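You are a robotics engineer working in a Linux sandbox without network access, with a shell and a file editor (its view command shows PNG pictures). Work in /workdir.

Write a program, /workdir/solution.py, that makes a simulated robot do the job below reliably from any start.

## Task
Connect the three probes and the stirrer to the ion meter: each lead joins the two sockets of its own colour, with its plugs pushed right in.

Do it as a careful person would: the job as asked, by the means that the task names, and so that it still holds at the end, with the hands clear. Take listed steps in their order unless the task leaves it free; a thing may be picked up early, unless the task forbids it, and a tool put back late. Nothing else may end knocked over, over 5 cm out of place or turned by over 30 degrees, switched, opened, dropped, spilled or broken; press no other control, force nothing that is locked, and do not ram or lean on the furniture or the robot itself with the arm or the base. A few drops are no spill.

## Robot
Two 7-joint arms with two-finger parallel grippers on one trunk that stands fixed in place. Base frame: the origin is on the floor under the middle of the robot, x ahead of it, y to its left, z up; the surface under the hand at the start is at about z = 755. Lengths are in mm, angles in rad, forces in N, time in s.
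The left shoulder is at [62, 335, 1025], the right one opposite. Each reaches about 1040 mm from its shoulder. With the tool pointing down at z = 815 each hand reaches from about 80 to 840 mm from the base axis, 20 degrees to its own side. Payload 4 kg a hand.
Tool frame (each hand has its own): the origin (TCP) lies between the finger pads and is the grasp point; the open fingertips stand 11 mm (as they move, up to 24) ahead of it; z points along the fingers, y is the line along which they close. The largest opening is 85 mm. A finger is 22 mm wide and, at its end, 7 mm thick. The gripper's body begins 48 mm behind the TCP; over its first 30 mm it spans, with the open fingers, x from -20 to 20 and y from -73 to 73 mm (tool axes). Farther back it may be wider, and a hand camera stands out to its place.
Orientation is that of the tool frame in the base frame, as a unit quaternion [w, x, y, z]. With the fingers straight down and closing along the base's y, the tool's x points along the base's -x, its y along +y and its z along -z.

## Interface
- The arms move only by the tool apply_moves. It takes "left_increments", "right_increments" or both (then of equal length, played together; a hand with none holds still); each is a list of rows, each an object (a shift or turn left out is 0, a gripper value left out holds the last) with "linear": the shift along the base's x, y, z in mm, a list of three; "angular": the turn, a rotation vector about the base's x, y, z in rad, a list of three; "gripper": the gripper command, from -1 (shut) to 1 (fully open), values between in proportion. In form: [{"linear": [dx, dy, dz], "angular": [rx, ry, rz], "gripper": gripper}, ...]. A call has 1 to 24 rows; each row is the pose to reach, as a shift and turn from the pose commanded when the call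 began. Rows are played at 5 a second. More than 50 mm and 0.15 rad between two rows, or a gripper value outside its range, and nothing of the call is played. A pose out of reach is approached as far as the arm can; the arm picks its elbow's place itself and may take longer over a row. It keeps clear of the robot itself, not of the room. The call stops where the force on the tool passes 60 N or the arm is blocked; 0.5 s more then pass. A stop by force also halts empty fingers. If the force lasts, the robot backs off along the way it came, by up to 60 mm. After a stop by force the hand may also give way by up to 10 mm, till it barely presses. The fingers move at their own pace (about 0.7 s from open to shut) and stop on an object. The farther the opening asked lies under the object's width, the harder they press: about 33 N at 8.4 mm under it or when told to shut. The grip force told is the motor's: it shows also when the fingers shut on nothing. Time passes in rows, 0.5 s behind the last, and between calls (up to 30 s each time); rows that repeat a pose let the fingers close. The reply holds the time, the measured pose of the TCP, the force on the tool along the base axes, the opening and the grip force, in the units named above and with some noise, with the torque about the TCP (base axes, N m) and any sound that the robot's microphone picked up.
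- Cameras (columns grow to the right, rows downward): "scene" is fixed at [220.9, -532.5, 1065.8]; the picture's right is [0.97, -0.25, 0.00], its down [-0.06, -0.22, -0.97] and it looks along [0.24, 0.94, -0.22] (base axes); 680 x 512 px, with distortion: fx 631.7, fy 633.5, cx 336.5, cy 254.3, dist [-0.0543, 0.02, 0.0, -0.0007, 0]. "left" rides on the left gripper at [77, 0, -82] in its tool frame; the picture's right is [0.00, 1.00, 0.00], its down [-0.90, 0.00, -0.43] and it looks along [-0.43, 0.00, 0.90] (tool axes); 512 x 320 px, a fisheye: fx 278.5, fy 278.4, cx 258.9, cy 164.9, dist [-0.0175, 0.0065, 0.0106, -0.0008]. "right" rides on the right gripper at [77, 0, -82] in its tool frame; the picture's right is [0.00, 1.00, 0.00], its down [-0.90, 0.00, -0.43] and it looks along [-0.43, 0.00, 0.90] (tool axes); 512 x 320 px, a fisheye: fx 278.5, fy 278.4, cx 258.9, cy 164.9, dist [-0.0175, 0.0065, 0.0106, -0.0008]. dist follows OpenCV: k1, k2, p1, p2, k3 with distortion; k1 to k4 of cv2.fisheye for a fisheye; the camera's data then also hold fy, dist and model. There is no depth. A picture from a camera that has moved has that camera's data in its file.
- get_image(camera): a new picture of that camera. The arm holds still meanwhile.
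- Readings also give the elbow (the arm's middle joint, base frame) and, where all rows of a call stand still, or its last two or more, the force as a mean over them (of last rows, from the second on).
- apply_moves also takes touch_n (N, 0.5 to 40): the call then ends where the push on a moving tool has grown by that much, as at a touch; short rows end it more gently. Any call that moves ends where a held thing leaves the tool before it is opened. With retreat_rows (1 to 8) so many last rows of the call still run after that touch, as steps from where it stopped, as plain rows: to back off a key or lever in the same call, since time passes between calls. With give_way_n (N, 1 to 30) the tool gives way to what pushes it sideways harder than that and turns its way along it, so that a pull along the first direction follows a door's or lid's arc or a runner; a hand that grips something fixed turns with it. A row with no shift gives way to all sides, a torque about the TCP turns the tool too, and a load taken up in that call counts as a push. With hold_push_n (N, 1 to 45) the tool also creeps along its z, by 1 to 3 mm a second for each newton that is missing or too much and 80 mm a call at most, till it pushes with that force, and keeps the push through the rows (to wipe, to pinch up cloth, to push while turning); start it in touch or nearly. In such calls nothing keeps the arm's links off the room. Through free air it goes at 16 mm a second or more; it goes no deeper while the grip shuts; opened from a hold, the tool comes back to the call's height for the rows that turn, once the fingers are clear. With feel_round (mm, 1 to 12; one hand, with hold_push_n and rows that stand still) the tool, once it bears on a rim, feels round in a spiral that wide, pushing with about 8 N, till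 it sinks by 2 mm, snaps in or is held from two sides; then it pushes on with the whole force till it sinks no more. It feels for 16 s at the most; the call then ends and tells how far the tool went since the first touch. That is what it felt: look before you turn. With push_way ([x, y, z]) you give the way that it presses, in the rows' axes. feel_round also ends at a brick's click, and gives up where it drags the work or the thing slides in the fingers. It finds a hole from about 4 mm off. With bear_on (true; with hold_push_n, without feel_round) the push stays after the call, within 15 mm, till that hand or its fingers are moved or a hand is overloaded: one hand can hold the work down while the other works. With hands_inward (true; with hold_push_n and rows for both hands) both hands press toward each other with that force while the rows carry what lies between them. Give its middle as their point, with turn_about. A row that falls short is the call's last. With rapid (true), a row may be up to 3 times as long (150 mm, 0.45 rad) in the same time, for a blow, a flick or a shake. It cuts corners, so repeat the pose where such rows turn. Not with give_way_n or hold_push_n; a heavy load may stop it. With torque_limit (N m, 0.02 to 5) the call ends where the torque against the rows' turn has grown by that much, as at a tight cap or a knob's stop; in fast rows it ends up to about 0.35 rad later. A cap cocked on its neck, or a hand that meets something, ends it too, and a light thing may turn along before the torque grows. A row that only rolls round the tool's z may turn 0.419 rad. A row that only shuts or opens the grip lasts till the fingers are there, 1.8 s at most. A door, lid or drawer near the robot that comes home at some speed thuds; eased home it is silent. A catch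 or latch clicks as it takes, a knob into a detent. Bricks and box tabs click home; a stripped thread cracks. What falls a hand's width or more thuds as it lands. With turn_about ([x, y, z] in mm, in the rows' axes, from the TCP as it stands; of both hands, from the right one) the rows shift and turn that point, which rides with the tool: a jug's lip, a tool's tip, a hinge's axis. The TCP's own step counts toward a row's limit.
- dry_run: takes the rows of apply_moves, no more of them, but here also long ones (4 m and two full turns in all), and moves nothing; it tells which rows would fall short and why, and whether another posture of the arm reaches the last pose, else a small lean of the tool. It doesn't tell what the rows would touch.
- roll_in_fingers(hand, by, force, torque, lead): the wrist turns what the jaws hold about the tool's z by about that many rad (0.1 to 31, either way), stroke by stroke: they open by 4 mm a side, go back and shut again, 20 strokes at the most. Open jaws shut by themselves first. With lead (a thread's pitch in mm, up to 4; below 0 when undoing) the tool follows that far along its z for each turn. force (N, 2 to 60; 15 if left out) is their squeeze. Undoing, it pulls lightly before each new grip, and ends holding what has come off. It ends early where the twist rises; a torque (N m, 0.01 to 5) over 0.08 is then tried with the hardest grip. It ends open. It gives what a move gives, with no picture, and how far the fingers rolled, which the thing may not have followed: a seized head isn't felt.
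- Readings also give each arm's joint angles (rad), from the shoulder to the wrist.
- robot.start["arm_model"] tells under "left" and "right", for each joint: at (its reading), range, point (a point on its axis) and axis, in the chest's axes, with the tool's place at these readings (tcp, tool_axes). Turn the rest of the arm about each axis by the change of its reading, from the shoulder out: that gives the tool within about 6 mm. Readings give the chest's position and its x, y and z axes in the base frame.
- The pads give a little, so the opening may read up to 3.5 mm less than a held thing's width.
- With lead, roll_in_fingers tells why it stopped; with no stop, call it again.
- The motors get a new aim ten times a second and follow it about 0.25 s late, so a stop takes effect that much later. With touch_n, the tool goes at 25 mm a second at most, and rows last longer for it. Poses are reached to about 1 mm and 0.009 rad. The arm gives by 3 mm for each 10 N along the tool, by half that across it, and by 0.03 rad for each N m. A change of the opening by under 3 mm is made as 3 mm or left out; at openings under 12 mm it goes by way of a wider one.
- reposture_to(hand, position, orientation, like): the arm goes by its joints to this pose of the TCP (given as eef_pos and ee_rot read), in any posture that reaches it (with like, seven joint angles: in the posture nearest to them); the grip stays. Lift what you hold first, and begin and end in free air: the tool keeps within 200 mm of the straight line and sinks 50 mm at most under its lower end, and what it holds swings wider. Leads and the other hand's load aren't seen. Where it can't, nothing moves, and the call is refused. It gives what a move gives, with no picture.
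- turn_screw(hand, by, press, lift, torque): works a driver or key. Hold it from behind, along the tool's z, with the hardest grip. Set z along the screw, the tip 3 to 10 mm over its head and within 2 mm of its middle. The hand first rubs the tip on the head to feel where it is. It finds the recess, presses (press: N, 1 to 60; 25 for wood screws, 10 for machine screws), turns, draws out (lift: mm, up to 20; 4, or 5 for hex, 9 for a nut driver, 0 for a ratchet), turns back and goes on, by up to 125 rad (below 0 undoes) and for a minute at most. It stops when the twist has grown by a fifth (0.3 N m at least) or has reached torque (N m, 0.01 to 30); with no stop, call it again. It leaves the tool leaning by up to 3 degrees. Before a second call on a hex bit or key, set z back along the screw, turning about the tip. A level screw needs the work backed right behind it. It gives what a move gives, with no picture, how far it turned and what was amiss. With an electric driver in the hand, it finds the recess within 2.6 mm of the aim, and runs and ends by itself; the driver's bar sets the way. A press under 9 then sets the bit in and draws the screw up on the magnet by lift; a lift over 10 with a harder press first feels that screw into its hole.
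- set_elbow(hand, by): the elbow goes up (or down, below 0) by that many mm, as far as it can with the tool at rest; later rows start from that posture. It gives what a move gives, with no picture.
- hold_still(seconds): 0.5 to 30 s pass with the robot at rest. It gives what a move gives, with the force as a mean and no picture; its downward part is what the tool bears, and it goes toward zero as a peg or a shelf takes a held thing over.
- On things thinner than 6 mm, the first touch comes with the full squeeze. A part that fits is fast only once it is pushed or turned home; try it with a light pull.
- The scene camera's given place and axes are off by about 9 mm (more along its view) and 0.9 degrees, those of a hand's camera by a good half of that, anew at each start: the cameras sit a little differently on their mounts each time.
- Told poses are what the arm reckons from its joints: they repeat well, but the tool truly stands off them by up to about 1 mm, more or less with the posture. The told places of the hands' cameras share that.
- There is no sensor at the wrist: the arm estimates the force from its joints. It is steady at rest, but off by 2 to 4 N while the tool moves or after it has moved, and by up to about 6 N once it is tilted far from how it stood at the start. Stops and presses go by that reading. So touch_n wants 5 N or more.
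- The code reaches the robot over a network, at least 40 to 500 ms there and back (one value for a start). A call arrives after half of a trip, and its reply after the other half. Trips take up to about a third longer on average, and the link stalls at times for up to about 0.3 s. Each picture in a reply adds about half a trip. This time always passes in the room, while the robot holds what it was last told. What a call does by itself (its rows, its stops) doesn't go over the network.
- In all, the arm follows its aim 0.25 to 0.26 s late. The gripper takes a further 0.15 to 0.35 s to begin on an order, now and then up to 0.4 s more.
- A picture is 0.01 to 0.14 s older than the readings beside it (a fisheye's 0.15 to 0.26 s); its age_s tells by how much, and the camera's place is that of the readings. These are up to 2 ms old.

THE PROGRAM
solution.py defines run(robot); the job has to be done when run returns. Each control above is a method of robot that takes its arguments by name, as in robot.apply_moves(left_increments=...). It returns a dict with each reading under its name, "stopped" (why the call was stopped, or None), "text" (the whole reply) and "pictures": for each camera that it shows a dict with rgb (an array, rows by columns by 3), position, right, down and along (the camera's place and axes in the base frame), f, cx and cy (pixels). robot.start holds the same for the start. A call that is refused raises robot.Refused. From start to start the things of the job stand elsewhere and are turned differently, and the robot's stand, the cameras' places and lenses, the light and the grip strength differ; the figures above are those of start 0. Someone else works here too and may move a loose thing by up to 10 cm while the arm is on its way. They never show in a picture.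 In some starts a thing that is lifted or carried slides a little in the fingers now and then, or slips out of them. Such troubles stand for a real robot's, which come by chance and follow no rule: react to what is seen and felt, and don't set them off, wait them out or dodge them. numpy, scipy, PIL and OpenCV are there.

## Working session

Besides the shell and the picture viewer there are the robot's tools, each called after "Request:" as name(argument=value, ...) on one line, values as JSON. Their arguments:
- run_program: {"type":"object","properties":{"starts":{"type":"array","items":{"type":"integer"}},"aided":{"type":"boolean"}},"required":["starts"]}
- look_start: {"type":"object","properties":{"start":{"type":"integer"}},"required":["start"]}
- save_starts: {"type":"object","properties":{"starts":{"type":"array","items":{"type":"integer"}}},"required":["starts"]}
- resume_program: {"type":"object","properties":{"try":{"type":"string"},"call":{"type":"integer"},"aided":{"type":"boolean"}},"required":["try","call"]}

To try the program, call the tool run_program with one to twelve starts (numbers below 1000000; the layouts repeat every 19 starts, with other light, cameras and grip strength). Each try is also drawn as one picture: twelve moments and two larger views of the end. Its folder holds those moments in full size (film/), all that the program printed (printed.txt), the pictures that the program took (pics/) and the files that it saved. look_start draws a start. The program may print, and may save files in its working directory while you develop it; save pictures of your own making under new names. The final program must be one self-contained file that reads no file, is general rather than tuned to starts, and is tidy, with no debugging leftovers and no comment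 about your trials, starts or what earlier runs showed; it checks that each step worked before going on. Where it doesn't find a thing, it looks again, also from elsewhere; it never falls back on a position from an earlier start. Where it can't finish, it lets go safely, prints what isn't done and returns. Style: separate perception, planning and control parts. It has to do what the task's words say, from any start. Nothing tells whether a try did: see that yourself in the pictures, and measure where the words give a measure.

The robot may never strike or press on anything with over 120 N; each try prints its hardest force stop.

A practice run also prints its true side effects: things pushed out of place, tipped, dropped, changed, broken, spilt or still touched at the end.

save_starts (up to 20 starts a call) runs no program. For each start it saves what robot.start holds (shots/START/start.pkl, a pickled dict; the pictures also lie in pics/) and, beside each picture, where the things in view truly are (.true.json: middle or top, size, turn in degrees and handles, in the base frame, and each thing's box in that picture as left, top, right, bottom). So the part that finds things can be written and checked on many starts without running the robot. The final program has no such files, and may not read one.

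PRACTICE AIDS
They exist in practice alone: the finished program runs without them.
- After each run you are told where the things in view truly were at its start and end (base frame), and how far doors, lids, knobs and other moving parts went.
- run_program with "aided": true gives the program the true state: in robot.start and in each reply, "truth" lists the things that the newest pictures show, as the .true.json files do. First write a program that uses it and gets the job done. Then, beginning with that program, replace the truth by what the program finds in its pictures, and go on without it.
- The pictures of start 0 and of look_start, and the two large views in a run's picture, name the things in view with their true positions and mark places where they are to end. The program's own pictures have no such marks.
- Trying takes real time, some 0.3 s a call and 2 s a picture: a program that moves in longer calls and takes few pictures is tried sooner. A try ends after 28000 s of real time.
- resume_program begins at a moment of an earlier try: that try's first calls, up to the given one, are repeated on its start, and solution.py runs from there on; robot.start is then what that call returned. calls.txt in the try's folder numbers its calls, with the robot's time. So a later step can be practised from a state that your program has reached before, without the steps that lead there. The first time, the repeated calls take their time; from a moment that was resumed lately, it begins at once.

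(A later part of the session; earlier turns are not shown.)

```bash
cd /workdir && cat build.sh && wc -l src/*.py dev/debug.py && cat src/0_head.py && cat src/1_perception.py
```

```text
#!/bin/bash
# build.sh [extra dev files]: development build with the logging wrapper
cd /workdir; cat src/[0-4]_*.py "$@" dev/debug.py > solution.py
   55 src/0_head.py
  387 src/1_perception.py
  405 src/2_planning.py
  175 src/3_control.py
  366 src/4_task.py
   51 dev/debug.py
 1439 total
"""Connects three probes and a stirrer to an ion meter with four coloured leads.

Lengths are in mm, forces in N and angles in rad, all in the robot's base frame.
"""
from collections import Counter
from contextlib import contextmanager
from itertools import islice

import cv2
import numpy as np
from scipy.optimize import least_squares
from scipy.spatial.transform import Rotation

rad = np.radians
UP = np.array([0.0, 0.0, 1.0])
BENCH_Z = 755.0
COLOURS = ("blue", "green", "yellow", "red")

# A plug, from its tip: steel pin, coloured barrel, black sleeve, cord.
PIN_LENGTH = 9.0
BARREL_LENGTH = 26.5
BARREL_RADIUS = 7.0
SLEEVE_LENGTH = 10.0
PLUG_REST_Z = BENCH_Z + 6.0
CORD_LENGTH = 450.0

# The hand camera's place in the tool frame.
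CAMERA_AT = np.array([77.0, 0.0, -82.0])


def unit(v):
    v = np.asarray(v, float)
    return v / (np.linalg.norm(v) + 1e-12)


def heading(angle):
    return np.array([np.cos(angle), np.sin(angle), 0.0])


def bearing(v):
    return float(np.arctan2(v[1], v[0]))


def turn(vector):
    return cv2.Rodrigues(np.asarray(vector, float))[0]


def turn_between(start, end):
    return Rotation.from_matrix(end @ start.T).as_rotvec()


def ramp(value, low, high):
    return np.clip((value - low) / (high - low), 0.0, 1.0)


# ======================================================================
# Perception
# ======================================================================

HUES = {"red": (5, 22), "yellow": (46, 20), "green": (130, 34), "teal": (185, 22), "blue": (218, 22)}


class View:
    """One fisheye picture, with the correction of its camera's mount."""

    def __init__(self, picture, mount):
        u, _, vt = np.linalg.svd([picture["right"], picture["down"], picture["along"]])
        self.told_axes = u @ vt
        self.told_place = np.array(picture["position"], float)
        self.focal = np.array([picture["f"], picture["fy"]])
        self.centre = np.array([picture["cx"], picture["cy"]])
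        self.dist = np.array(picture["dist"], float)
        self.rgb = np.asarray(picture["rgb"], np.float32) / 255.0
        self.hsv = cv2.cvtColor(cv2.GaussianBlur(self.rgb, (0, 0), 0.7), cv2.COLOR_RGB2HSV)
        self.layers = {}
        self.set_mount(mount)

    def set_mount(self, mount):
        self.place = self.told_place + self.told_axes.T @ mount[:3]
        self.axes = turn(mount[3:]).T @ self.told_axes

    def project(self, points):
        q = (np.asarray(points, float) - self.place) @ self.axes.T
        r = np.hypot(q[..., 0], q[..., 1]) + 1e-9
        angle = np.minimum(np.arctan2(r, q[..., 2]), 1.5)
        bent = angle * np.polyval(np.r_[self.dist[::-1], 1.0], angle**2)
        return q[..., :2] * (bent / r)[..., None] * self.focal + self.centre

    def layer(self, name):
        """How well each pixel shows that colour, from 0 to 1."""
        if name not in self.layers:
            hue, saturation, value = cv2.split(self.hsv)
            if name == "value":
                layer = value
            elif name == "white":
                layer = ramp(value, 0.22, 0.38) * ramp(-saturation, -0.45, -0.3)
            else:
                layer = ramp(self.chroma(name), 0.07, 0.15) * ramp(saturation, 0.2, 0.35)
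            self.layers[name] = layer.astype(np.float32)
        return self.layers[name]

    def chroma(self, colour):
        """How much of that hue each pixel holds; gloss and blur leave this in proportion."""
        hue, saturation, value = cv2.split(self.hsv)
        middle, spread = HUES[colour]
        off = np.abs((hue - middle + 180) % 360 - 180)
        return ramp(spread - off, -4, 4) * ramp(saturation, 0.1, 0.18) * saturation * value

    def cover(self, instruments):
        """A picture that is 0 where the instruments stand, and 1 elsewhere."""
        clear = np.ones(self.rgb.shape[:2], np.float32)
        shares = np.linspace(0, 1, 12)[:, None, None, None]
        for corners in (corners for instrument in instruments for corners in instrument.corners(margin=3.0)):
            points = (corners[:, None] * shares + corners[None] * (1 - shares)).reshape(-1, 3)
            points = points[(points - self.place) @ self.axes[2] > 0.35 * np.linalg.norm(points - self.place, axis=1)]
            if len(points) > 2:
                cv2.fillConvexPoly(clear, cv2.convexHull(self.project(points).astype(np.int32)), 0.0)
        return clear

    def sample(self, image, points, outside=0.0):
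        """What an image holds at a two-dimensional array of points in the room."""
        pixels = self.project(points).astype(np.float32)
        return cv2.remap(image, pixels[..., 0], pixels[..., 1], cv2.INTER_LINEAR, borderValue=outside)


class Socket:
    def __init__(self, place, inward, radius):
        self.place = np.array(place, float)
        self.inward = np.array(inward, float)
        self.radius = radius
        self.upright = self.inward[2] < -0.5


class Instrument:
    """A rigid thing with sockets. Its own x runs from its front inward, z up from the bench."""

    def __init__(self, name, sockets, marks, boxes, keys=(), bare_spots=()):
        self.name, self.sockets, self.marks, self.boxes = name, sockets, marks, boxes
        self.keys, self.bare_spots = keys, bare_spots
        self.pose = None
        self.plugged = set()

    def to_room(self, points, pose=None):
        x, y, yaw = self.pose if pose is None else pose
        return np.asarray(points, float) @ turn(UP * yaw).T + [x, y, BENCH_Z]

    def to_own(self, points):
        x, y, yaw = self.pose
        return (np.asarray(points, float) - [x, y, BENCH_Z]) @ turn(UP * yaw)

    def all_boxes(self, stub):
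        """Its own boxes, and one of that length for each plug in it."""
        boxes = list(self.boxes)
        for colour in self.plugged:
            socket = self.sockets[colour]
            ends = socket.place, socket.place - socket.inward * stub
            across = BARREL_RADIUS * (1 - np.abs(socket.inward))
            boxes.append((np.min(ends, axis=0) - across, np.max(ends, axis=0) + across))
        return boxes

    def corners(self, margin):
        return [self.to_room([(x, y, z) for x in (low[0] - margin, high[0] + margin)
                              for y in (low[1] - margin, high[1] + margin) for z in (low[2], high[2])])
                for low, high in self.all_boxes(stub=BARREL_LENGTH)]

    def socket(self, colour):
        own = self.sockets[colour]
        return Socket(self.to_room(own.place), turn(UP * self.pose[2]) @ own.inward, own.radius)


def ion_meter():
    sockets = {c: Socket((0, 69 - 46 * i, 34), (1, 0, 0), 13.0) for i, c in enumerate(COLOURS)}
    marks = [(c, s.place + (0, side, 0)) for c, s in sockets.items() for side in (-8, 8)]
    body = [("white", (0, y, 34)) for y in (-92, -46, 0, 46, 92)]
    body += [("white", (8, y, 79)) for y in (-90, -30, 30, 90)]
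    keys = [np.array([27.5, y, 79.0]) for y in (69, 23, -23, -69)]
    bare_spots = [(160, y, 79) for y in (69, 46, 23, 0, -23, -46, -69)]
    return Instrument("ion meter", sockets, (marks, body), [((0, -105, 0), (172, 105, 79))], keys, bare_spots)


def probe_stand():
    sockets = {c: Socket((55, 40 - 40 * i, 165), (0, 0, -1), 8.8) for i, c in enumerate(COLOURS[:3])}
    marks = [(c, s.place - (0, 0, down)) for c, s in sockets.items() for down in (8, 24)]
    sockets["red"] = Socket((0, -40, 34), (1, 0, 0), 13.0)
    marks += [("red", (0, y, 34)) for y in (-48, -32)]
    body = [("teal", (0, y, 34)) for y in (-64, -16, 66)]
    body += [("teal", (14, y, 65)) for y in (-64, -20, 20, 64)]
    boxes = [((0, -75, 0), (162, 75, 65)), ((43, -56, 65), (67, 56, 165)), ((68, -12, 65), (150, 12, 170))]
    bare_spots = [(x, -56, 65) for x in (105, 125, 142)]
    return Instrument("probe stand", sockets, (marks, body), boxes, bare_spots=bare_spots)


def chromatograph():
    """The tall neighbour of the meter, known by the red switch near its front left corner."""
    switch = [("red", (-3, -25, z)) for z in (48, 54, 60)]
    front = [("white", (0, y, z)) for y, z in ((-7, 54), (-45, 54), (-25, 85), (-25, 24), (-70, 40), (-120, 40))]
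    boxes = [((-4, -420, 0), (480, 0, 700)), ((-44, -200, 215), (0, -30, 265))]
    return Instrument("chromatograph", {}, (switch, front), boxes)


def level_grid(low, high, z, step):
    """Points on a level plane: rows run along x, columns along y."""
    x, y = np.meshgrid(np.arange(low[0], high[0], step), np.arange(low[1], high[1], step), indexing="ij")
    return np.dstack([x, y, np.full(x.shape, float(z))])


def search_instrument(instrument, views, low, high, yaws, step=3.0):
    """The pose within the limits at which the marks match best, and how well (0 to 1)."""
    pad = int(150 / step)
    low, high = np.asarray(low, float), np.asarray(high, float)
    maps = {}
    for name, z in {(name, place[2]) for group in instrument.marks for name, place in group}:
        grid = level_grid(low - pad * step, high + pad * step, BENCH_Z + z, step)
        seen = np.max([view.sample(view.layer(name), grid) for view in views], axis=0)
        maps[name, z] = cv2.GaussianBlur(seen, (0, 0), 2.5 / step)
    rows, columns = np.array(grid.shape[:2]) - 2 * pad
    best_match, best_pose = -1.0, None
    for yaw in yaws:
        match = 1.0
        for group in instrument.marks:
            total = np.zeros((rows, columns), np.float32)
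            for name, place in group:
                i, j = pad + np.rint((turn(UP * yaw) @ place)[:2] / step).astype(int)
                total += maps[name, place[2]][i:i + rows, j:j + columns]
            match = match * total / len(group)
        cell = np.unravel_index(np.argmax(match), match.shape)
        if match[cell] > best_match:
            best_match, best_pose = float(match[cell]), np.r_[low + np.array(cell) * step, yaw]
    return best_pose, best_match


def follow_instrument(instrument, view):
    """Whether the view shows the instrument. If it stands elsewhere now, its pose is renewed."""
    place, yaw = instrument.pose[:2], instrument.pose[2]
    _, staying = search_instrument(instrument, [view], place - 6, place + 7, [yaw])
    if staying < 0.6:
        pose, match = search_instrument(instrument, [view], place - 135, place + 136, yaw + rad(np.arange(-45, 46, 3)))
        if match > max(0.65, 1.6 * staying):
            instrument.pose = pose
            return True
    return staying > 0.45


def socket_plane(socket, reach, step):
    """A square of points round a socket in the plane of its rim."""
    across = unit(np.cross(socket.inward, [0.0, 1.0, 0.0]))
    offsets = np.arange(-reach, reach + step / 2, step)
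    return socket.place + offsets[:, None, None] * across + offsets[None, :, None] * np.cross(socket.inward, across)


def ring_kernel(inner, outer, step):
    offsets = np.arange(-12, 12 + step / 2, step)
    radius = np.hypot(*np.meshgrid(offsets, offsets))
    kernel = ((radius >= inner) & (radius <= outer)).astype(np.float32)
    return kernel / kernel.sum()


def find_hole(view, socket, colour, reach):
    """The pixel of an empty socket's hole within reach of where it is expected, or None."""
    sight = socket.place - view.place
    if unit(sight) @ socket.inward < 0.2 or unit(sight) @ socket.inward / np.linalg.norm(sight) < 1 / 650:
        return None
    step = 0.4
    plane = socket_plane(socket, reach + 12, step)
    value, coloured = view.sample(view.layer("value"), plane), view.sample(view.layer(colour), plane)
    ring = ring_kernel(5.2, socket.radius - 2.0, step)
    around = cv2.filter2D(value, -1, ring)
    darkness = 1 - cv2.filter2D(value, -1, ring_kernel(0, 1.8, step)) / (around + 0.02)
    ringed = cv2.filter2D(coloured, -1, ring)
    match = (darkness * ramp(ringed, 0.7, 0.95))[30:-30, 30:-30]
    if match.max() < 0.22:
        return None
    cell = np.array(np.unravel_index(np.argmax(match), match.shape)) + 30
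    level = 0.88 * around[tuple(cell)]
    cells = np.moveaxis(np.indices(value.shape), 0, -1)
    for _ in range(3):
        weights = np.maximum(level - value, 0) * ramp(-np.linalg.norm(cells - cell, axis=2) * step, -5.2, -4.2)
        cell = np.tensordot(weights, cells, 2) / weights.sum()
    return view.project(plane[0, 0] + cell[0] * (plane[1, 0] - plane[0, 0]) + cell[1] * (plane[0, 1] - plane[0, 0]))


def find_key(view, instrument, place):
    """The pixel of the middle of one of the meter's keys, or None unless it shows whole."""
    middle = place
    for _ in range(4):
        patch = level_grid(middle[:2] - (14, 22), middle[:2] + (14.5, 22.5), place[2], 1.0)
        teal = cv2.morphologyEx(view.sample(view.layer("teal"), instrument.to_room(patch)), cv2.MORPH_CLOSE, disc(4))
        if teal.sum() < 300:
            return None
        middle = np.tensordot(teal, patch, 2) / teal.sum()
    return view.project(instrument.to_room(middle)) if 620 < teal.sum() < 880 else None


class Sighting:
    """A named place on an instrument, the pixel at which a view shows it, and how sure that is in mm."""

    def __init__(self, view, name, place, pixel, spread):
        self.view, self.name, self.place, self.pixel, self.spread = view, name, place, pixel, spread

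    def miss(self, instrument, pose, lift):
        """How far the line of sight passes the place on an instrument in that pose, in spreads."""
        place = instrument.to_room(self.place, pose) + UP * lift
        angles = (self.view.project(place) - self.pixel) / self.view.focal
        return angles * np.linalg.norm(place - self.view.place) / self.spread


def sightings(views, instrument, reach):
    """The empty sockets and the keys that the views show."""
    found = []
    for view in views:
        for colour, socket in instrument.sockets.items():
            if colour not in instrument.plugged:
                pixel = find_hole(view, instrument.socket(colour), colour, reach)
                found.append(Sighting(view, colour, socket.place, pixel, 0.3))
        for number, place in enumerate(instrument.keys if reach < 20 else ()):
            found.append(Sighting(view, number, place, find_key(view, instrument, place), 1.2))
    return [sighting for sighting in found if sighting.pixel is not None]


def misses(seen, instrument, pose, lift):
    return np.concatenate([sighting.miss(instrument, pose, lift) for sighting in seen])


def calibrate(views, instrument):
    """Fits the camera's mount and the instrument's pose to the views. Gives the mount, or None."""
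    unknowns = np.r_[np.zeros(7), instrument.pose]

    def errors(x):
        for view in views:
            view.set_mount(x[:6])
        return np.r_[misses(seen, instrument, x[7:], x[6]), x[:3] / 5, x[3:6] / 0.007, x[6] / 0.7]

    for reach in (35, 12):
        seen = sightings(views, instrument, reach)
        if len({id(sighting.view) for sighting in seen}) < 4:
            return None
        unknowns = least_squares(errors, unknowns, loss="soft_l1", x_scale="jac").x
        worst = np.percentile(np.abs(errors(unknowns)), 80)
        instrument.pose = unknowns[7:]
    return unknowns[:6] if worst < 3 else None


def refine_instrument(views, instrument, reach, trust):
    """Corrects the pose by the holes and keys in the views. Gives the names of those that were seen.

    Trust is how far off the pose is expected to be.
    """
    seen = sightings(views, instrument, reach)
    if not seen:
        return set()
    spread = np.array([trust, trust, trust / 120])

    def errors(x):
        return np.r_[misses(seen, instrument, x[:3], x[3]), (x[:3] - instrument.pose) / spread, x[3] / 0.6]

    fit = least_squares(errors, np.r_[instrument.pose, 0.0], x_scale="jac")
    if np.abs(fit.fun[:-4]).max() > 7:
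        return set()
    instrument.pose = fit.x[:3]
    return {sighting.name for sighting in seen}


class Plug:
    """A plug on the bench: the middle of its barrel and the bearing of its pin."""

    def __init__(self, colour, place, yaw):
        self.colour, self.place, self.yaw = colour, place, yaw

    @property
    def face(self):
        return self.place + heading(self.yaw) * BARREL_LENGTH / 2


class BenchMap:
    """The leads as one view shows them, laid out on the bench in cells of a millimetre."""

    def __init__(self, view, instruments):
        reach = 1.3 * (view.place[2] - PLUG_REST_Z)
        self.view, self.low = view, np.floor(view.place[:2] - reach)
        grid = level_grid(self.low, self.low + 2 * reach, PLUG_REST_Z, 1.0)
        steep = np.linalg.norm(grid[..., :2] - view.place[:2], axis=2) < reach
        clear = view.cover(instruments)
        chroma = view.sample(np.dstack([view.chroma(c) * clear for c in COLOURS]), grid) * steep[..., None]
        self.solid = {}
        for colour, layer in zip(COLOURS, cv2.split(chroma)):
            peak = cv2.dilate(layer, disc(9))
            self.solid[colour] = ((layer > 0.42 * peak) & (peak > 0.13)).astype(np.uint8)

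    def plugs(self, colour):
        solid = cv2.morphologyEx(self.solid[colour], cv2.MORPH_CLOSE, disc(2))
        count, labels = cv2.connectedComponents(cv2.morphologyEx(solid, cv2.MORPH_OPEN, disc(4)))
        found = [self.plug_from(colour, np.argwhere(labels == k)) for k in range(1, count)]
        return [plug for plug in found if plug is not None]

    def plug_from(self, colour, cells):
        """The plug whose barrel covers these cells, or None if they have another shape."""
        place = np.r_[self.low + cells.mean(axis=0), PLUG_REST_Z]
        stretch = BARREL_RADIUS * (place - self.view.place)[:2] / (self.view.place[2] - PLUG_REST_Z)
        variances, directions = np.linalg.eigh(np.cov(cells.T) - np.outer(stretch, stretch) / 3.5)
        width, length = np.sqrt(12 * np.maximum(variances, 0))
        if not (9 < width < 19 and 20 < length < 34):
            return None
        axis = np.r_[directions[:, 1], 0.0]
        along, across = np.meshgrid(np.arange(-44.0, 45), np.arange(-9.0, 10), indexing="ij")
        strip = place + along[..., None] * axis + across[..., None] * np.cross(UP, axis)
        cord = self.view.sample(self.view.layer(colour), strip).max(axis=1)
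        light = self.view.sample(self.view.layer("value"), strip)[:, 7:12].mean(axis=1)
        ahead, behind = light[61:66].mean(), light[23:28].mean()
        lean = (ahead - behind) / (ahead + behind + 0.05) + 0.5 * (cord[:14].mean() - cord[-14:].mean())
        if abs(lean) < 0.2:
            return None
        return Plug(colour, place, bearing(axis * np.sign(lean)))

    def cords_but(self, colour):
        """Points on the leads of the other colours."""
        cells = np.argwhere(np.any([self.solid[c] for c in COLOURS if c != colour], axis=0))
        return np.c_[cells + self.low, np.full(len(cells), PLUG_REST_Z)]


def disc(radius):
    return cv2.getStructuringElement(cv2.MORPH_ELLIPSE, (2 * radius + 1, 2 * radius + 1))


def measure_barrel(view, colour, end, axis):
    """How far a barrel ends beyond the given place along its axis, and its shift aside; or None."""
    step = 0.25
    across = unit(np.cross(end - view.place, axis))
    along, side = np.arange(-20, 16, step), np.arange(-13, 13 + step / 2, step)
    chroma = view.sample(view.chroma(colour), end + along[:, None, None] * axis + side[:, None] * across)
    profile = np.median(chroma[:, np.abs(side) < 6], axis=1)
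    solid = cv2.morphologyEx((profile > 0.035).astype(np.uint8), cv2.MORPH_CLOSE, np.ones((7, 1))).ravel()
    count, runs = cv2.connectedComponents(solid[:, None])
    rows = max((np.flatnonzero(runs == k) for k in range(1, count)), key=len, default=())
    if len(rows) * step < 7:
        return None
    level = np.median(profile[rows[-20:-4]])
    last = rows[profile[rows] > 0.5 * level][-1]
    band = np.median(chroma[max(last - 18, 0):last - 5], axis=0)
    covered = np.clip(band / level * 4 - 0.6, 0, 1) * (np.abs(side) < 10)
    if not 10 < covered.sum() * step < 19:
        return None
    return along[last], covered @ side / covered.sum() * across
```

```bash
cd /workdir && cat src/2_planning.py
```

```text
# ======================================================================
# Planning
# ======================================================================

def attitude(yaw, tilt=0.0, toward=None):
    """The tool's axes when its x heads at yaw and its fingers then lean toward a heading."""
    x = heading(yaw)
    hinge = np.cross(heading(yaw if toward is None else toward), UP)
    return turn(hinge * tilt) @ np.column_stack([x, np.cross(-UP, x), -UP])


def shifted(pose, shift):
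    return pose[0] + shift, pose[1]


def straight_path(start, end, step):
    """Poses from one (place, axes) to another."""
    shift, rotation = end[0] - start[0], turn_between(start[1], end[1])
    count = int(np.clip(np.ceil(max(np.linalg.norm(shift) / step, np.linalg.norm(rotation) / 0.11)), 1, 21))
    return [(start[0] + shift * t, turn(rotation * t) @ start[1]) for t in np.linspace(0, 1, count + 1)[1:]]


def viewing_pose(target, distance, toward, slant, roll, depth):
    """The tool pose whose camera sees the target along a line of sight.

    The line heads toward a bearing and slants from the vertical. With no roll about it the camera
    is on the far side of the hand. Depth is the angle from the tool's z to the line of sight.
    """
    sight = heading(toward) * np.sin(slant) - UP * np.cos(slant)
    axes = turn(-sight * roll) @ attitude(toward, slant + depth)
    return target - sight * distance - axes @ CAMERA_AT, axes


class Kinematics:
    """The arm's model: where the tool is in a posture, and which postures reach a pose."""

    TRAVEL_WEIGHTS = np.array([0.6, 1.0, 0.6, 1.0, 0.8, 1.2, 0.3])
    JOINT_GIVE = np.array([1.1e-6] * 4 + [0.65e-6] * 3)  # rad per N mm
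    TOOL_GIVE = 0.23  # mm per N

    def __init__(self, start, side):
        model = start["arm_model"][side]
        chest_axes, chest = np.array(start["chest axes"]).T, np.array(start["chest position"])
        self.at, self.range = np.array(model["at"]), np.array(model["range"])
        self.points = np.array(model["point"]) @ chest_axes.T + chest
        self.spins = np.array([unit(chest_axes @ axis) for axis in model["axis"]])
        self.tool = chest_axes @ model["tcp"] + chest, chest_axes @ np.array(model["tool_axes"]).T
        (tip, self.upright_axes), points, spins = self.forward(np.zeros(7))
        self.signs = np.sign(spins[:, 1] + spins[:, 2])
        self.shoulder = np.r_[points[0, :2], points[1, 2]]
        self.upper, self.fore, self.hand = np.diff([*points[1::2, 2], tip[2]])

    def forward(self, posture):
        """The tool's pose, and a point and the axis of each joint."""
        axes, shift, points, spins = np.eye(3), np.zeros(3), [], []
        for point, spin, angle in zip(self.points, self.spins, posture - self.at):
            points.append(axes @ point + shift)
            spins.append(axes @ spin)
            axes = axes @ turn(spin * angle)
            shift = points[-1] - axes @ point
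        return (axes @ self.tool[0] + shift, axes @ self.tool[1]), np.array(points), np.array(spins)

    def give(self, posture, force):
        """How far the aim has to lie ahead of a blocked tool for it to push with that force."""
        (place, _), points, spins = self.forward(posture)
        slopes = np.cross(spins, place - points)
        return slopes.T @ (slopes @ force * self.JOINT_GIVE) + force * self.TOOL_GIVE

    def body(self, posture):
        """Balls (x, y, z, radius) that fill the arm and its hand."""
        pose, points, _ = self.forward(posture)
        links = np.vstack([np.linspace(points[1], points[3], 8), np.linspace(points[3], points[5], 8)])
        return np.vstack([np.c_[links, np.full(len(links), 52.0)], hand_balls(pose)])

    def span(self, pose):
        return pose[0] - pose[1][:, 2] * self.hand - self.shoulder

    def reaches(self, pose):
        return 256 < np.linalg.norm(self.span(pose)) < self.upper + self.fore - 15

    def can_take(self, *poses):
        return all(len(self.postures(pose)[0]) for pose in poses)

    def postures(self, pose):
        """Postures with a raised elbow that reach the pose, and how awkward each is."""
        span = self.span(pose)
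        length = np.linalg.norm(span)
        bend = np.arccos(np.clip((length**2 - self.upper**2 - self.fore**2) / (2 * self.upper * self.fore), -1, 1))
        rise = np.arctan2(self.fore * np.sin(bend), self.upper + self.fore * np.cos(bend))
        found, costs = [], []
        for swivel in np.linspace(-0.48, 0.48, 8) if self.reaches(pose) else ():
            hinge = turn(unit(span) * swivel) @ unit(np.cross(UP, span))
            along = turn(-hinge * rise) @ unit(span)
            if abs(self.shoulder[1] + along[1] * self.upper) > 470:
                continue
            upper = np.column_stack([np.cross(hinge, along), hinge, along])
            wrist = (upper @ turn([0, bend, 0])).T @ pose[1] @ self.upright_axes.T
            for first in self.spherical(upper):
                for last in self.spherical(wrist):
                    posture = np.r_[first, bend, last] * self.signs
                    room = np.delete(self.range[:, 1] - np.abs(posture), 3)
                    if room.min() > 0.2:
                        found.append(posture)
                        costs.append(4 * swivel**2 + 3 * np.sum(np.maximum(0.8 - room, 0)) + 0.3 * abs(posture[0]))
        return np.array(found), np.array(costs)

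    @staticmethod
    def spherical(axes):
        """The two sets of angles of a roll, bend, roll joint that give these axes."""
        for sign in (1, -1):
            yield (np.arctan2(sign * axes[1, 2], sign * axes[0, 2]), sign * np.arccos(np.clip(axes[2, 2], -1, 1)),
                   np.arctan2(sign * axes[2, 1], -sign * axes[2, 0]))

    def refine(self, posture, pose):
        for _ in range(8):
            (place, axes), points, spins = self.forward(posture)
            slopes = np.vstack([np.cross(spins, place - points).T / 300, spins.T])
            error = np.r_[(pose[0] - place) / 300, turn_between(axes, pose[1])]
            change = slopes.T @ np.linalg.solve(slopes @ slopes.T + 1e-3 * np.eye(6), error)
            posture = posture + change * min(1.0, 0.15 / (np.abs(change).max() + 1e-9))
        return posture

    def choose(self, posture, poses, room, other_arm):
        """The posture for the first pose that makes the way through all poses easiest, or None."""
        ahead, ahead_costs = None, None
        for pose in reversed(poses):
            found, costs = self.postures(pose)
            if not len(found):
                return None
            if ahead is not None:
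                costs = costs + np.min(2 * self.travel(found[:, None], ahead[None]) + ahead_costs, axis=1)
            ahead, ahead_costs = found, costs
        crowding = np.array([max(110 - room.elbow_room(self.body(goal), other_arm), 0) / 15 for goal in ahead])
        return self.refine(ahead[np.argmin(ahead_costs + crowding + self.travel(ahead, posture))], poses[0])

    def way(self, start, end, straight, detour):
        """Postures from one to another, or None if they leave the joints' range.

        The TCP keeps to the straight line or to the joints' own arc, and swings out by the detour.
        """
        first, last = self.forward(start)[0][0], self.forward(end)[0][0]
        length = np.linalg.norm(last - first) + 2 * np.linalg.norm(detour)
        count = int(np.ceil(max(self.travel(start, end) / 0.6, length / 170, 1 + np.any(detour))))
        postures = [start]
        for t in np.linspace(0, 1, count + 1)[1:-1]:
            posture = start + (end - start) * t
            place, axes = self.forward(posture)[0]
            place = (first + (last - first) * t if straight else place) + np.sin(np.pi * t) ** 0.5 * np.array(detour)
            span = self.span((place, axes))
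            place = place + unit(span) * max(262 - np.linalg.norm(span), 0)
            postures.append(self.refine(posture, (place, axes)))
            if np.any(np.abs(postures[-1] - self.range.mean(axis=1)) > np.ptp(self.range, axis=1) / 2 - 0.02):
                return None
        return postures + [end]

    def travel(self, start, end):
        return np.linalg.norm((end - start) * self.TRAVEL_WEIGHTS, axis=-1)


def hand_outline():
    """Points on the hand and its wrist in the tool frame, with the fingers 22 mm apart."""
    def box(low, high):
        ticks = [np.linspace(a, b, int((b - a) / 12) + 2) for a, b in zip(low, high)]
        return np.stack(np.meshgrid(*ticks), axis=-1).reshape(-1, 3)

    points = [box((-11, -19, -12), (11, 19, 24)), box((38, -22, -118), (99, 22, -84)),
              box((46, -45, -167), (81, 45, -146)), box((-56, -22, -122), (-25, 22, -85))]
    for z in range(-88, -12, 8):
        half_x, half_y = np.interp(z, (-25, -12), (20, 11)), np.interp(z, (-58, -12), (68, 24))
        points.append(box((-half_x, -half_y, z), (half_x, half_y, z)))
    for z in range(-350, -95, 18):
        points.append([heading(a) * (40 if z > -150 else 48) + UP * z for a in rad(np.arange(0, 360, 30))])
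    return np.unique(np.vstack(points), axis=0)


HAND = hand_outline()
HAND_BALLS = np.array([(0, 0, 5, 24), (0, 32, -62, 38), (0, -32, -62, 38), (72, 0, -100, 34), (60, 0, -155, 46),
                       *((0, 0, z, 48) for z in range(-110, -351, -40))], float)


def hand_balls(pose):
    return np.c_[pose[0] + HAND_BALLS[:, :3] @ pose[1].T, HAND_BALLS[:, 3]]


def gap_between(balls, others):
    distances = np.linalg.norm(balls[:, None, :3] - others[None, :, :3], axis=2)
    return float(np.min(distances - balls[:, None, 3] - others[None, :, 3]))


class Room:
    """What is known of the things on the bench, and how near a hand comes to them."""

    def __init__(self):
        self.meter, self.stand, self.neighbour = ion_meter(), probe_stand(), chromatograph()
        self.front, self.left = 0.0, 600.0

    @property
    def instruments(self):
        return [thing for thing in (self.meter, self.stand, self.neighbour) if thing.pose is not None]

    def distances(self, points):
        """How far each point is from the instruments and from the wall on the left."""
        nearest = self.left - points[:, 1]
        for instrument in self.instruments:
            own = instrument.to_own(points)
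            for low, high in instrument.all_boxes(stub=BARREL_LENGTH + SLEEVE_LENGTH + 15):
                outside = np.maximum(low - own, own - high)
                distance = np.linalg.norm(np.maximum(outside, 0), axis=1) + np.minimum(outside.max(axis=1), 0)
                nearest = np.minimum(nearest, distance)
        return nearest

    def clearance(self, pose, opening=22.0):
        spread = np.where(HAND[:, 2] > -50, np.sign(HAND[:, 1]) * (opening - 22) / 2, 0)
        return self.distances(pose[0] + (HAND + np.outer(spread, [0, 1, 0])) @ pose[1].T).min()

    def elbow_room(self, body, other_arm):
        """How far an arm keeps from the other arm, and its links from the things on the bench."""
        links = body[:-len(HAND_BALLS)]
        return min(gap_between(body, other_arm), np.min(self.distances(links[:, :3]) - links[:, 3]) + 20)

    def anchor(self, colour):
        """Where a lead's cord leaves the plug that is already in, or None."""
        for instrument in (self.meter, self.stand):
            if colour in instrument.plugged:
                socket = instrument.socket(colour)
                return socket.place - socket.inward * (BARREL_LENGTH + SLEEVE_LENGTH)
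        return None


DETOURS = [(0, 0, 0), (0, 0, 50), (-50, 0, 50), (0, 0, 110), (-70, 0, 110), (0, -70, 70), (0, 70, 70),
           (60, 0, 90), (0, 0, 190), (-90, 0, 190)]


def safe_ways(kinematics, room, start, end, other_arm, anchor=None):
    """The ways between two postures that keep the hand clear and a held cord slack, best first."""
    ends = [kinematics.forward(posture)[0] for posture in (start, end)]
    elbows = np.array([kinematics.forward(posture)[1][3] for posture in (start, end)])
    low_elbow, wide_elbow = min(1230.0, elbows[:, 2].min() - 40), max(520.0, np.abs(elbows[:, 1]).max() + 20)
    apart = min(50.0, *(room.elbow_room(kinematics.body(posture), other_arm) - 8 for posture in (start, end)))
    margin = min(25.0, *(room.clearance(pose) - 3 for pose in ends))
    floor = min(BENCH_Z + 110, *(pose[0][2] - 12 for pose in ends))
    tether = np.inf if anchor is None else max(CORD_LENGTH - 50, *(np.linalg.norm(p - anchor) + 5 for p, _ in ends))

    def fine(posture):
        pose, points, _ = kinematics.forward(posture)
        return (pose[0][2] > floor and room.clearance(pose) > margin and pose[0][0] > 180
                and points[3, 2] > low_elbow and abs(points[3, 1]) < wide_elbow
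                and room.elbow_room(kinematics.body(posture), other_arm) > apart
                and (anchor is None or np.linalg.norm(pose[0] - anchor) < tether))

    for detour in DETOURS:
        for straight in (True, False):
            way = kinematics.way(start, end, straight, detour)
            if way and all(fine(a + (b - a) * t) for a, b in zip(way, way[1:]) for t in (0.2, 0.4, 0.6, 0.8, 0.99)):
                yield way[1:]


FINGER_CORNER = np.array([-11.0, 0.0, 24.0])
GRIP_TILT = rad(25)
GRIP_BACK = 24.5


class Hold:
    """How a plug that was taken from the bench sits in the tool frame, its pin to the camera's side."""

    def __init__(self, tilt=GRIP_TILT, back=GRIP_BACK):
        self.tilt = tilt
        self.axis = np.array([np.cos(tilt), 0.0, np.sin(tilt)])
        self.top = np.array([np.sin(tilt), 0.0, -np.cos(tilt)])
        self.face = FINGER_CORNER + self.axis * back + self.top * (PLUG_REST_Z - BENCH_Z)
        self.square = tilt == GRIP_TILT

    @property
    def fit(self):
        """Whether the plug can be pushed home from this hold without the fingers being in the way."""
        return self.square and 21.5 < (self.face - FINGER_CORNER) @ self.axis < 31

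    def pose(self, face, axes):
        """The tool pose that puts the barrel's face at that place."""
        return face - axes @ self.face, axes

    def lying(self, face, yaw):
        return self.pose(face, attitude(yaw, self.tilt))

    def before(self, socket, axes, gap, shift=0.0):
        """The tool pose with the pin's tip that far in front of a socket."""
        return self.pose(socket.place - socket.inward * (PIN_LENGTH + gap) + shift, axes)


STAGING_GAPS = (55, 45, 35)


def insertion_axes(kinematics, room, instrument, colour, hold):
    """How to hold the tool at a socket, turned about the socket's axis as suits the arm; or None."""
    socket, facing = instrument.socket(colour), instrument.pose[2]
    if socket.upright:
        toward = np.clip(rad(-25), facing - rad(25), facing)
        liked = attitude(toward + np.pi, np.pi / 2 - hold.tilt, toward)
    else:
        liked = attitude(facing, hold.tilt)
    best, lowest = None, np.inf
    for roll in sorted(range(-60, 61, 5), key=abs):
        axes = turn(socket.inward * rad(roll)) @ liked
        poses = [hold.before(socket, axes, gap) for gap in (STAGING_GAPS[-1], 0, -PIN_LENGTH)]
        spans = [np.linalg.norm(kinematics.span(pose)) for pose in poses]
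        cost = abs(roll) / 10 + max(max(spans) - 670, 0) / 15 + max(272 - min(spans), 0) / 8
        if cost < lowest and kinematics.can_take(*poses) and min(room.clearance(pose) for pose in poses) > 0.5:
            best, lowest = axes, cost
    return best


def lookout_pose(kinematics, instrument, hold):
    """A pose that keeps a held plug above an instrument's height and shows the instrument past it."""
    height = max(high[2] for _, high in instrument.all_boxes(stub=BARREL_LENGTH))
    for tilt, back in ((42, 70), (34, 50), (25, 25), (15, 0)):
        pose = hold.pose(instrument.to_room((-back, 0, height + 45)), attitude(instrument.pose[2], rad(tilt)))
        if kinematics.can_take(pose):
            return pose
    return None


def brace_pose(kinematics, room, instrument, colour, posture, other_arm):
    """Where the shut fingers of the free hand can bear on an instrument's top, or None."""
    choices = []
    for spot in instrument.bare_spots:
        contact = instrument.to_room(spot)
        for tilt in (20, 30, 40, 50, 58):
            for swing in range(-75, 76, 15):
                axes = attitude(bearing(contact - kinematics.shoulder) + rad(swing), rad(tilt))
                pose = contact - axes @ FINGER_CORNER, axes
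                span = np.linalg.norm(kinematics.span(pose))
                if 280 < span < 712:
                    cost = abs(spot[1] - instrument.sockets[colour].place[1]) / 25 + tilt / 30 + max(span - 670, 0) / 20
                    choices.append((cost + max(90 - gap_between(hand_balls(pose), other_arm), 0) / 10, cost, pose))
    best, lowest = None, np.inf
    for least, cost, pose in sorted(choices, key=lambda choice: choice[0]):
        if least < lowest and room.clearance(shifted(pose, UP * 15), opening=0) > 13:
            goal = kinematics.choose(posture, [pose, shifted(pose, UP * 40)], room, other_arm)
            gap = -np.inf if goal is None else room.elbow_room(kinematics.body(goal), other_arm)
            cost += max(90 - gap, 0) / 10
            if gap > 35 and cost < lowest:
                best, lowest = pose, cost
    return best


class Grasp:
    """A way to take a plug. The fingers may meet it askew, and then turn it as they shut."""

    def __init__(self, plug, tilt, skew, offset=0.0):
        self.plug, self.tilt, self.skew, self.offset = plug, tilt, skew, offset
        self.opening = 22.0 + 36 * abs(np.tan(skew))
        self.yaw = plug.yaw + skew
        self.hold = Hold(tilt, GRIP_BACK if tilt == GRIP_TILT else BARREL_LENGTH / 2 + 2)
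        centre = plug.place + np.cross(UP, heading(self.yaw)) * offset
        self.pose = self.hold.lying(centre + heading(self.yaw) * BARREL_LENGTH / 2, self.yaw)

    def crowding(self, points):
        """How many square millimetres of other leads the fingertips would land on or sweep."""
        corner = self.pose[0] + self.pose[1] @ FINGER_CORNER
        along, across = (points - corner) @ heading(self.yaw), (points - corner) @ self.pose[1][:, 1]
        return int(np.sum((along > -3) & (along < 4.5 / np.tan(self.tilt) + 1) & (np.abs(across) < self.opening / 2 + 7)))


def choose_grasp(kinematics, room, plug, other_leads):
    """The best grasp of a plug and its cost, or (None, inf)."""
    best, lowest = None, np.inf
    near = other_leads[np.linalg.norm(other_leads - plug.place, axis=1) < 60]
    for tilt in rad([25, 38, 50, 12]):
        for skew in rad([0, 10, -10, 20, -20, 32, -32, 44, -44]):
            for offset in (0.0, 2.5, -2.5):
                grasp = Grasp(plug, tilt, skew, offset)
                cost = 3 * (tilt != GRIP_TILT) + 6 * abs(skew) + 0.1 * abs(offset) + min(grasp.crowding(near) / 3, 12)
                above = shifted(grasp.pose, UP * 50)
                if cost < lowest and kinematics.reaches(grasp.pose) and kinematics.reaches(above):
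                    clear = min(room.clearance(pose, grasp.opening) for pose in (grasp.pose, above))
                    cost += max(12 - clear, 0) * 0.8
                    if clear > 5 and cost < lowest:
                        best, lowest = grasp, cost
    return best, lowest


def free_place(kinematics, room, hold, plug, other_leads):
    """A pose to lay a held plug down near where it lay, so that it is easy to take again; or None."""
    anchor = room.anchor(plug.colour)
    shifts = level_grid((-180, -180), (181, 181), 0, 15.0).reshape(-1, 3)
    places = [(np.linalg.norm(shift) + 0.5 * max(shift @ heading(plug.yaw), 0) + 70 * abs(swing),
               plug.face + shift, plug.yaw + swing) for shift in shifts for swing in rad([0, 30, -30, 60, -60, 90, -90])]
    best, lowest = None, np.inf
    for cost, face, yaw in sorted(places, key=lambda place: place[0]):
        if cost > lowest:
            break
        tail = face - heading(yaw) * (BARREL_LENGTH + SLEEVE_LENGTH)
        if min(face[0], face[0] - 140 * np.cos(yaw)) < room.front + 20:
            continue
        if anchor is not None and np.linalg.norm(tail - anchor) > CORD_LENGTH - 40:
            continue
        if len(other_leads):
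            cost += 8 * max(25 - np.linalg.norm(other_leads - (face + tail) / 2, axis=1).min(), 0)
        poses = [hold.lying(face, yaw)] + [Hold().lying(face + UP * up, yaw) for up in (0, 50)]
        if cost < lowest and all(275 < np.linalg.norm(kinematics.span(pose)) < 700 for pose in poses) and all(
                room.clearance(pose) > 25 for pose in poses):
            best, lowest = poses[0], cost
    return best
```

```bash
cd /workdir && cat src/3_control.py dev/debug.py
```

```text
# ======================================================================
# Control
# ======================================================================

class Setback(Exception):
    """A step did not work; the job looks again and goes on."""


class Link:
    """The robot, with its latest readings and the sounds that it has heard."""

    def __init__(self, robot):
        self.robot, self.readings, self.sounds = robot, dict(robot.start), []

    def call(self, control, **arguments):
        """Gives the control's reply, or None if it is refused."""
        try:
            reply = getattr(self.robot, control)(**arguments)
        except self.robot.Refused:
            return None
        self.readings.update(reply)
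        self.sounds += [line for line in reply["text"].splitlines() if "heard" in line]
        return reply

    def count(self, sound):
        return sum(line.count(sound) for line in self.sounds)


class Arm:
    """One arm with its gripper and its camera."""

    def __init__(self, link, side, room):
        self.link, self.side, self.room = link, side, room
        self.kinematics = Kinematics(link.robot.start, side)
        self.mount = np.zeros(6)
        self.calibrated = False
        self.other = None
        first = View(link.robot.start["pictures"][side], self.mount)
        self.tool_in_camera = first.told_axes @ (self.place - first.told_place), first.told_axes @ self.axes

    def reading(self, name):
        return self.link.readings[f"{self.side}_{name}"]

    @property
    def place(self):
        return np.array(self.reading("eef_pos"), float)

    @property
    def axes(self):
        w, x, y, z = self.reading("ee_rot")
        return Rotation.from_quat([x, y, z, w]).as_matrix()

    @property
    def pose(self):
        return self.place, self.axes

    @property
    def posture(self):
        return np.array(self.reading("joint angles"), float)

    @property
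    def body(self):
        return self.kinematics.body(self.posture)

    @property
    def force(self):
        return np.array(self.reading("contact_force"), float)

    def play(self, poses, opening=None, **options):
        """Runs through up to 24 poses, counted from where the tool is. Tells why it stopped, if it did."""
        place, axes = self.pose
        rows = [{"linear": (p - place).tolist(), "angular": turn_between(axes, a).tolist()} for p, a in poses]
        if opening is not None:
            rows[0]["gripper"] = float(np.clip(opening / 42.5 - 1, -1, 1))
        reply = self.link.call("apply_moves", **{f"{self.side}_increments": rows}, **options)
        if reply is None:
            raise Setback(f"a move of the {self.side} hand was refused")
        return reply["stopped"]

    def go(self, pose, opening=None, step=20.0, rest=1, **options):
        """A short move in a straight line."""
        path = straight_path(self.pose, pose, step)
        stopped = self.play(path + path[-1:] * rest, opening, **options)
        if stopped:
            raise Setback(f"the {self.side} hand was stopped: {stopped}")

    def settle(self, pose):
        """Goes to a pose near other things, stopping at a touch, and takes out what error is left."""
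        for _ in range(4):
            self.go(pose, touch_n=14)
            if np.linalg.norm(self.place - pose[0]) < 0.6:
                return
        if np.linalg.norm(self.place - pose[0]) > 2.0:
            raise Setback(f"the {self.side} hand falls short of its aim")

    def touch_down(self, pose):
        """Lowers the hand onto the bench at a pose. Gives how far above the pose it came to rest."""
        self.settle(shifted(pose, UP * 16))
        self.play(straight_path(self.pose, shifted(pose, -UP * 7), 4.0), touch_n=5)
        return self.place[2] - pose[0][2]

    def lean(self, force):
        """Makes a blocked tool push by that much more."""
        shift = self.kinematics.give(self.posture, force)
        stopped = self.play([shifted(self.pose, shift * share) for share in (0.5, 1, 1)])
        if stopped:
            raise Setback(f"the {self.side} hand was stopped: {stopped}")

    def push(self, way, more, idle):
        """Pushes harder along a way, and yields to what has built up across it."""
        load = self.force - idle
        across = load - way * (load @ way)
        self.lean(way * more + unit(across) * 0.7 * max(np.linalg.norm(across) - 2, 0))

    def relax(self, idle):
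        """Takes the load off the tool, until it feels the force that it felt in free air."""
        for _ in range(5):
            if np.linalg.norm(self.force - idle) > 4.0:
                self.lean(0.9 * (self.force - idle))

    def grip(self, opening):
        """Sets the fingers and gives the opening that they come to."""
        self.play([self.pose] * 3, opening)
        for _ in range(3):
            before = self.reading("opening")
            self.play([self.pose])
            if abs(self.reading("opening") - before) < 0.4:
                break
        return self.reading("opening")

    def travel(self, pose, onward=(), anchor=None):
        """A long move by the joints, to the posture that suits the poses that are to follow."""
        for _ in range(3):
            start = self.posture
            goal = self.kinematics.choose(start, [pose, *onward], self.room, self.other.body)
            if goal is None:
                break
            for way in safe_ways(self.kinematics, self.room, start, goal, self.other.body, anchor):
                if all(self.hop(self.kinematics.forward(like)[0], like) for like in way[:-1]) and self.hop(pose, goal):
                    return
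                if self.kinematics.travel(start, self.posture) > 0.05:
                    break
            else:
                break
        raise Setback(f"the {self.side} arm finds no way to {np.round(pose[0])}")

    def hop(self, pose, like):
        x, y, z, w = Rotation.from_matrix(pose[1]).as_quat().tolist()
        reply = self.link.call("reposture_to", hand=self.side, position=pose[0].tolist(), orientation=[w, x, y, z],
                               like=like.tolist())
        if reply is not None and reply["stopped"]:
            raise Setback(f"the {self.side} arm was stopped: {reply['stopped']}")
        return np.linalg.norm(self.place - pose[0]) < 5 and np.linalg.norm(turn_between(self.axes, pose[1])) < 0.05

    def look(self):
        """Takes a picture, and notes any instrument in it that has been moved."""
        view = View(self.link.call("get_image", camera=self.side)["pictures"][self.side], self.mount)
        for instrument in (self.room.meter, self.room.stand):
            if instrument.pose is not None:
                was = instrument.pose
                follow_instrument(instrument, view)
                if instrument.pose is not was: D('MOVED', instrument.name, was[:2], instrument.pose[:2], round(np.degrees(instrument.pose[2] - was[2])))
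        return view

    def look_from(self, pose, opening=None, **way):
        self.travel(pose, **way)
        self.play([self.pose] * (1 if opening is None else 4), opening)
        return self.look()

    def pose_in(self, view):
        """Where the tool was when a picture was taken."""
        place, axes = self.tool_in_camera
        return view.told_place + view.told_axes.T @ place, view.told_axes.T @ axes



# ---- development wrapper (not part of the final program)
import pickle as _pickle, traceback as _tb
np.set_printoptions(precision=1, suppress=True, linewidth=170)
class _Proxy:
    def __init__(s, r):
        s._r = r; s.start = r.start; s.Refused = r.Refused; s.log = [('start', {}, s._strip(r.start))]; s.n = 0
    def _strip(s, rep):
        rep = dict(rep); rep['pictures'] = {k: {a: b for a, b in v.items() if a != 'rgb'} for k, v in (rep.get('pictures') or {}).items()}
        return rep
    def __getattr__(s, name):
        f = getattr(s._r, name)
        def call(**kw):
            s.n += 1
            try: rep = f(**kw)
            except s._r.Refused as e:
                print('#', s.n, name, 'REFUSED', e); s.log.append((name, kw, {'refused': str(e)})); raise
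            s.log.append((name, kw, s._strip(rep)))
            ex = [l for l in rep['text'].split('\n') if not l.startswith(('left_', 'right_', 'chest', 'time', 'left joints', 'right joints', 'taken'))]
            if name not in ('get_image', 'dry_run') and (ex or rep['stopped']) and (_VERBOSE or not (('touch_n' in kw and kw['touch_n'] < 6) or 'hold_push_n' in kw or ex == ['heard: snap'])): print('#', s.n, ' | '.join(ex)[:200])
            return rep
        return call
_run = run
import builtins as _b
_F = open('debug.txt', 'w')
def print(*a): _b.print(*a, file=_F, flush=True)
_VERBOSE = False
_P = None
def D(*a): print('[%d]' % _P.n, *a)
def _truth():
    for name, kw, rep in _P.log[::-1]:
        if 'truth' in rep: return rep['truth']
    return []
def T(colour, place, socket=None):
    c = [t for t in _truth() if t['name'] == colour + ' lead plug']
    if not c: return ''
    t = min(c, key=lambda t: np.linalg.norm(t['centre'] - place))
    if socket is not None: return f"T depth {(t['centre'] - place) @ socket.inward + 23:.1f} {t['centre'] - place} tilt {t.get('tilt')}"
    return f"T {t['centre']} {t['yaw']} {t.get('tilt')}"
def TH(colour, arm, hold):
    c = [t for t in _truth() if t['name'] == colour + ' lead plug']
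    if not c: return ''
    p = arm.place + arm.axes @ (hold.face - 14 * hold.axis); t = min(c, key=lambda t: np.linalg.norm(t['centre'] - p))
    e = arm.axes.T @ (t['centre'] - p)
    return f"T(ax,side,top) {np.array([e @ hold.axis, e[1], e @ hold.top])} tilt {t.get('tilt')}"
def run(robot):
    global _P
    _P = _Proxy(robot)
    try: _run(_P)
    except Exception: print(_tb.format_exc())
    finally: _pickle.dump(_P.log, open('log.pkl', 'wb'))
```

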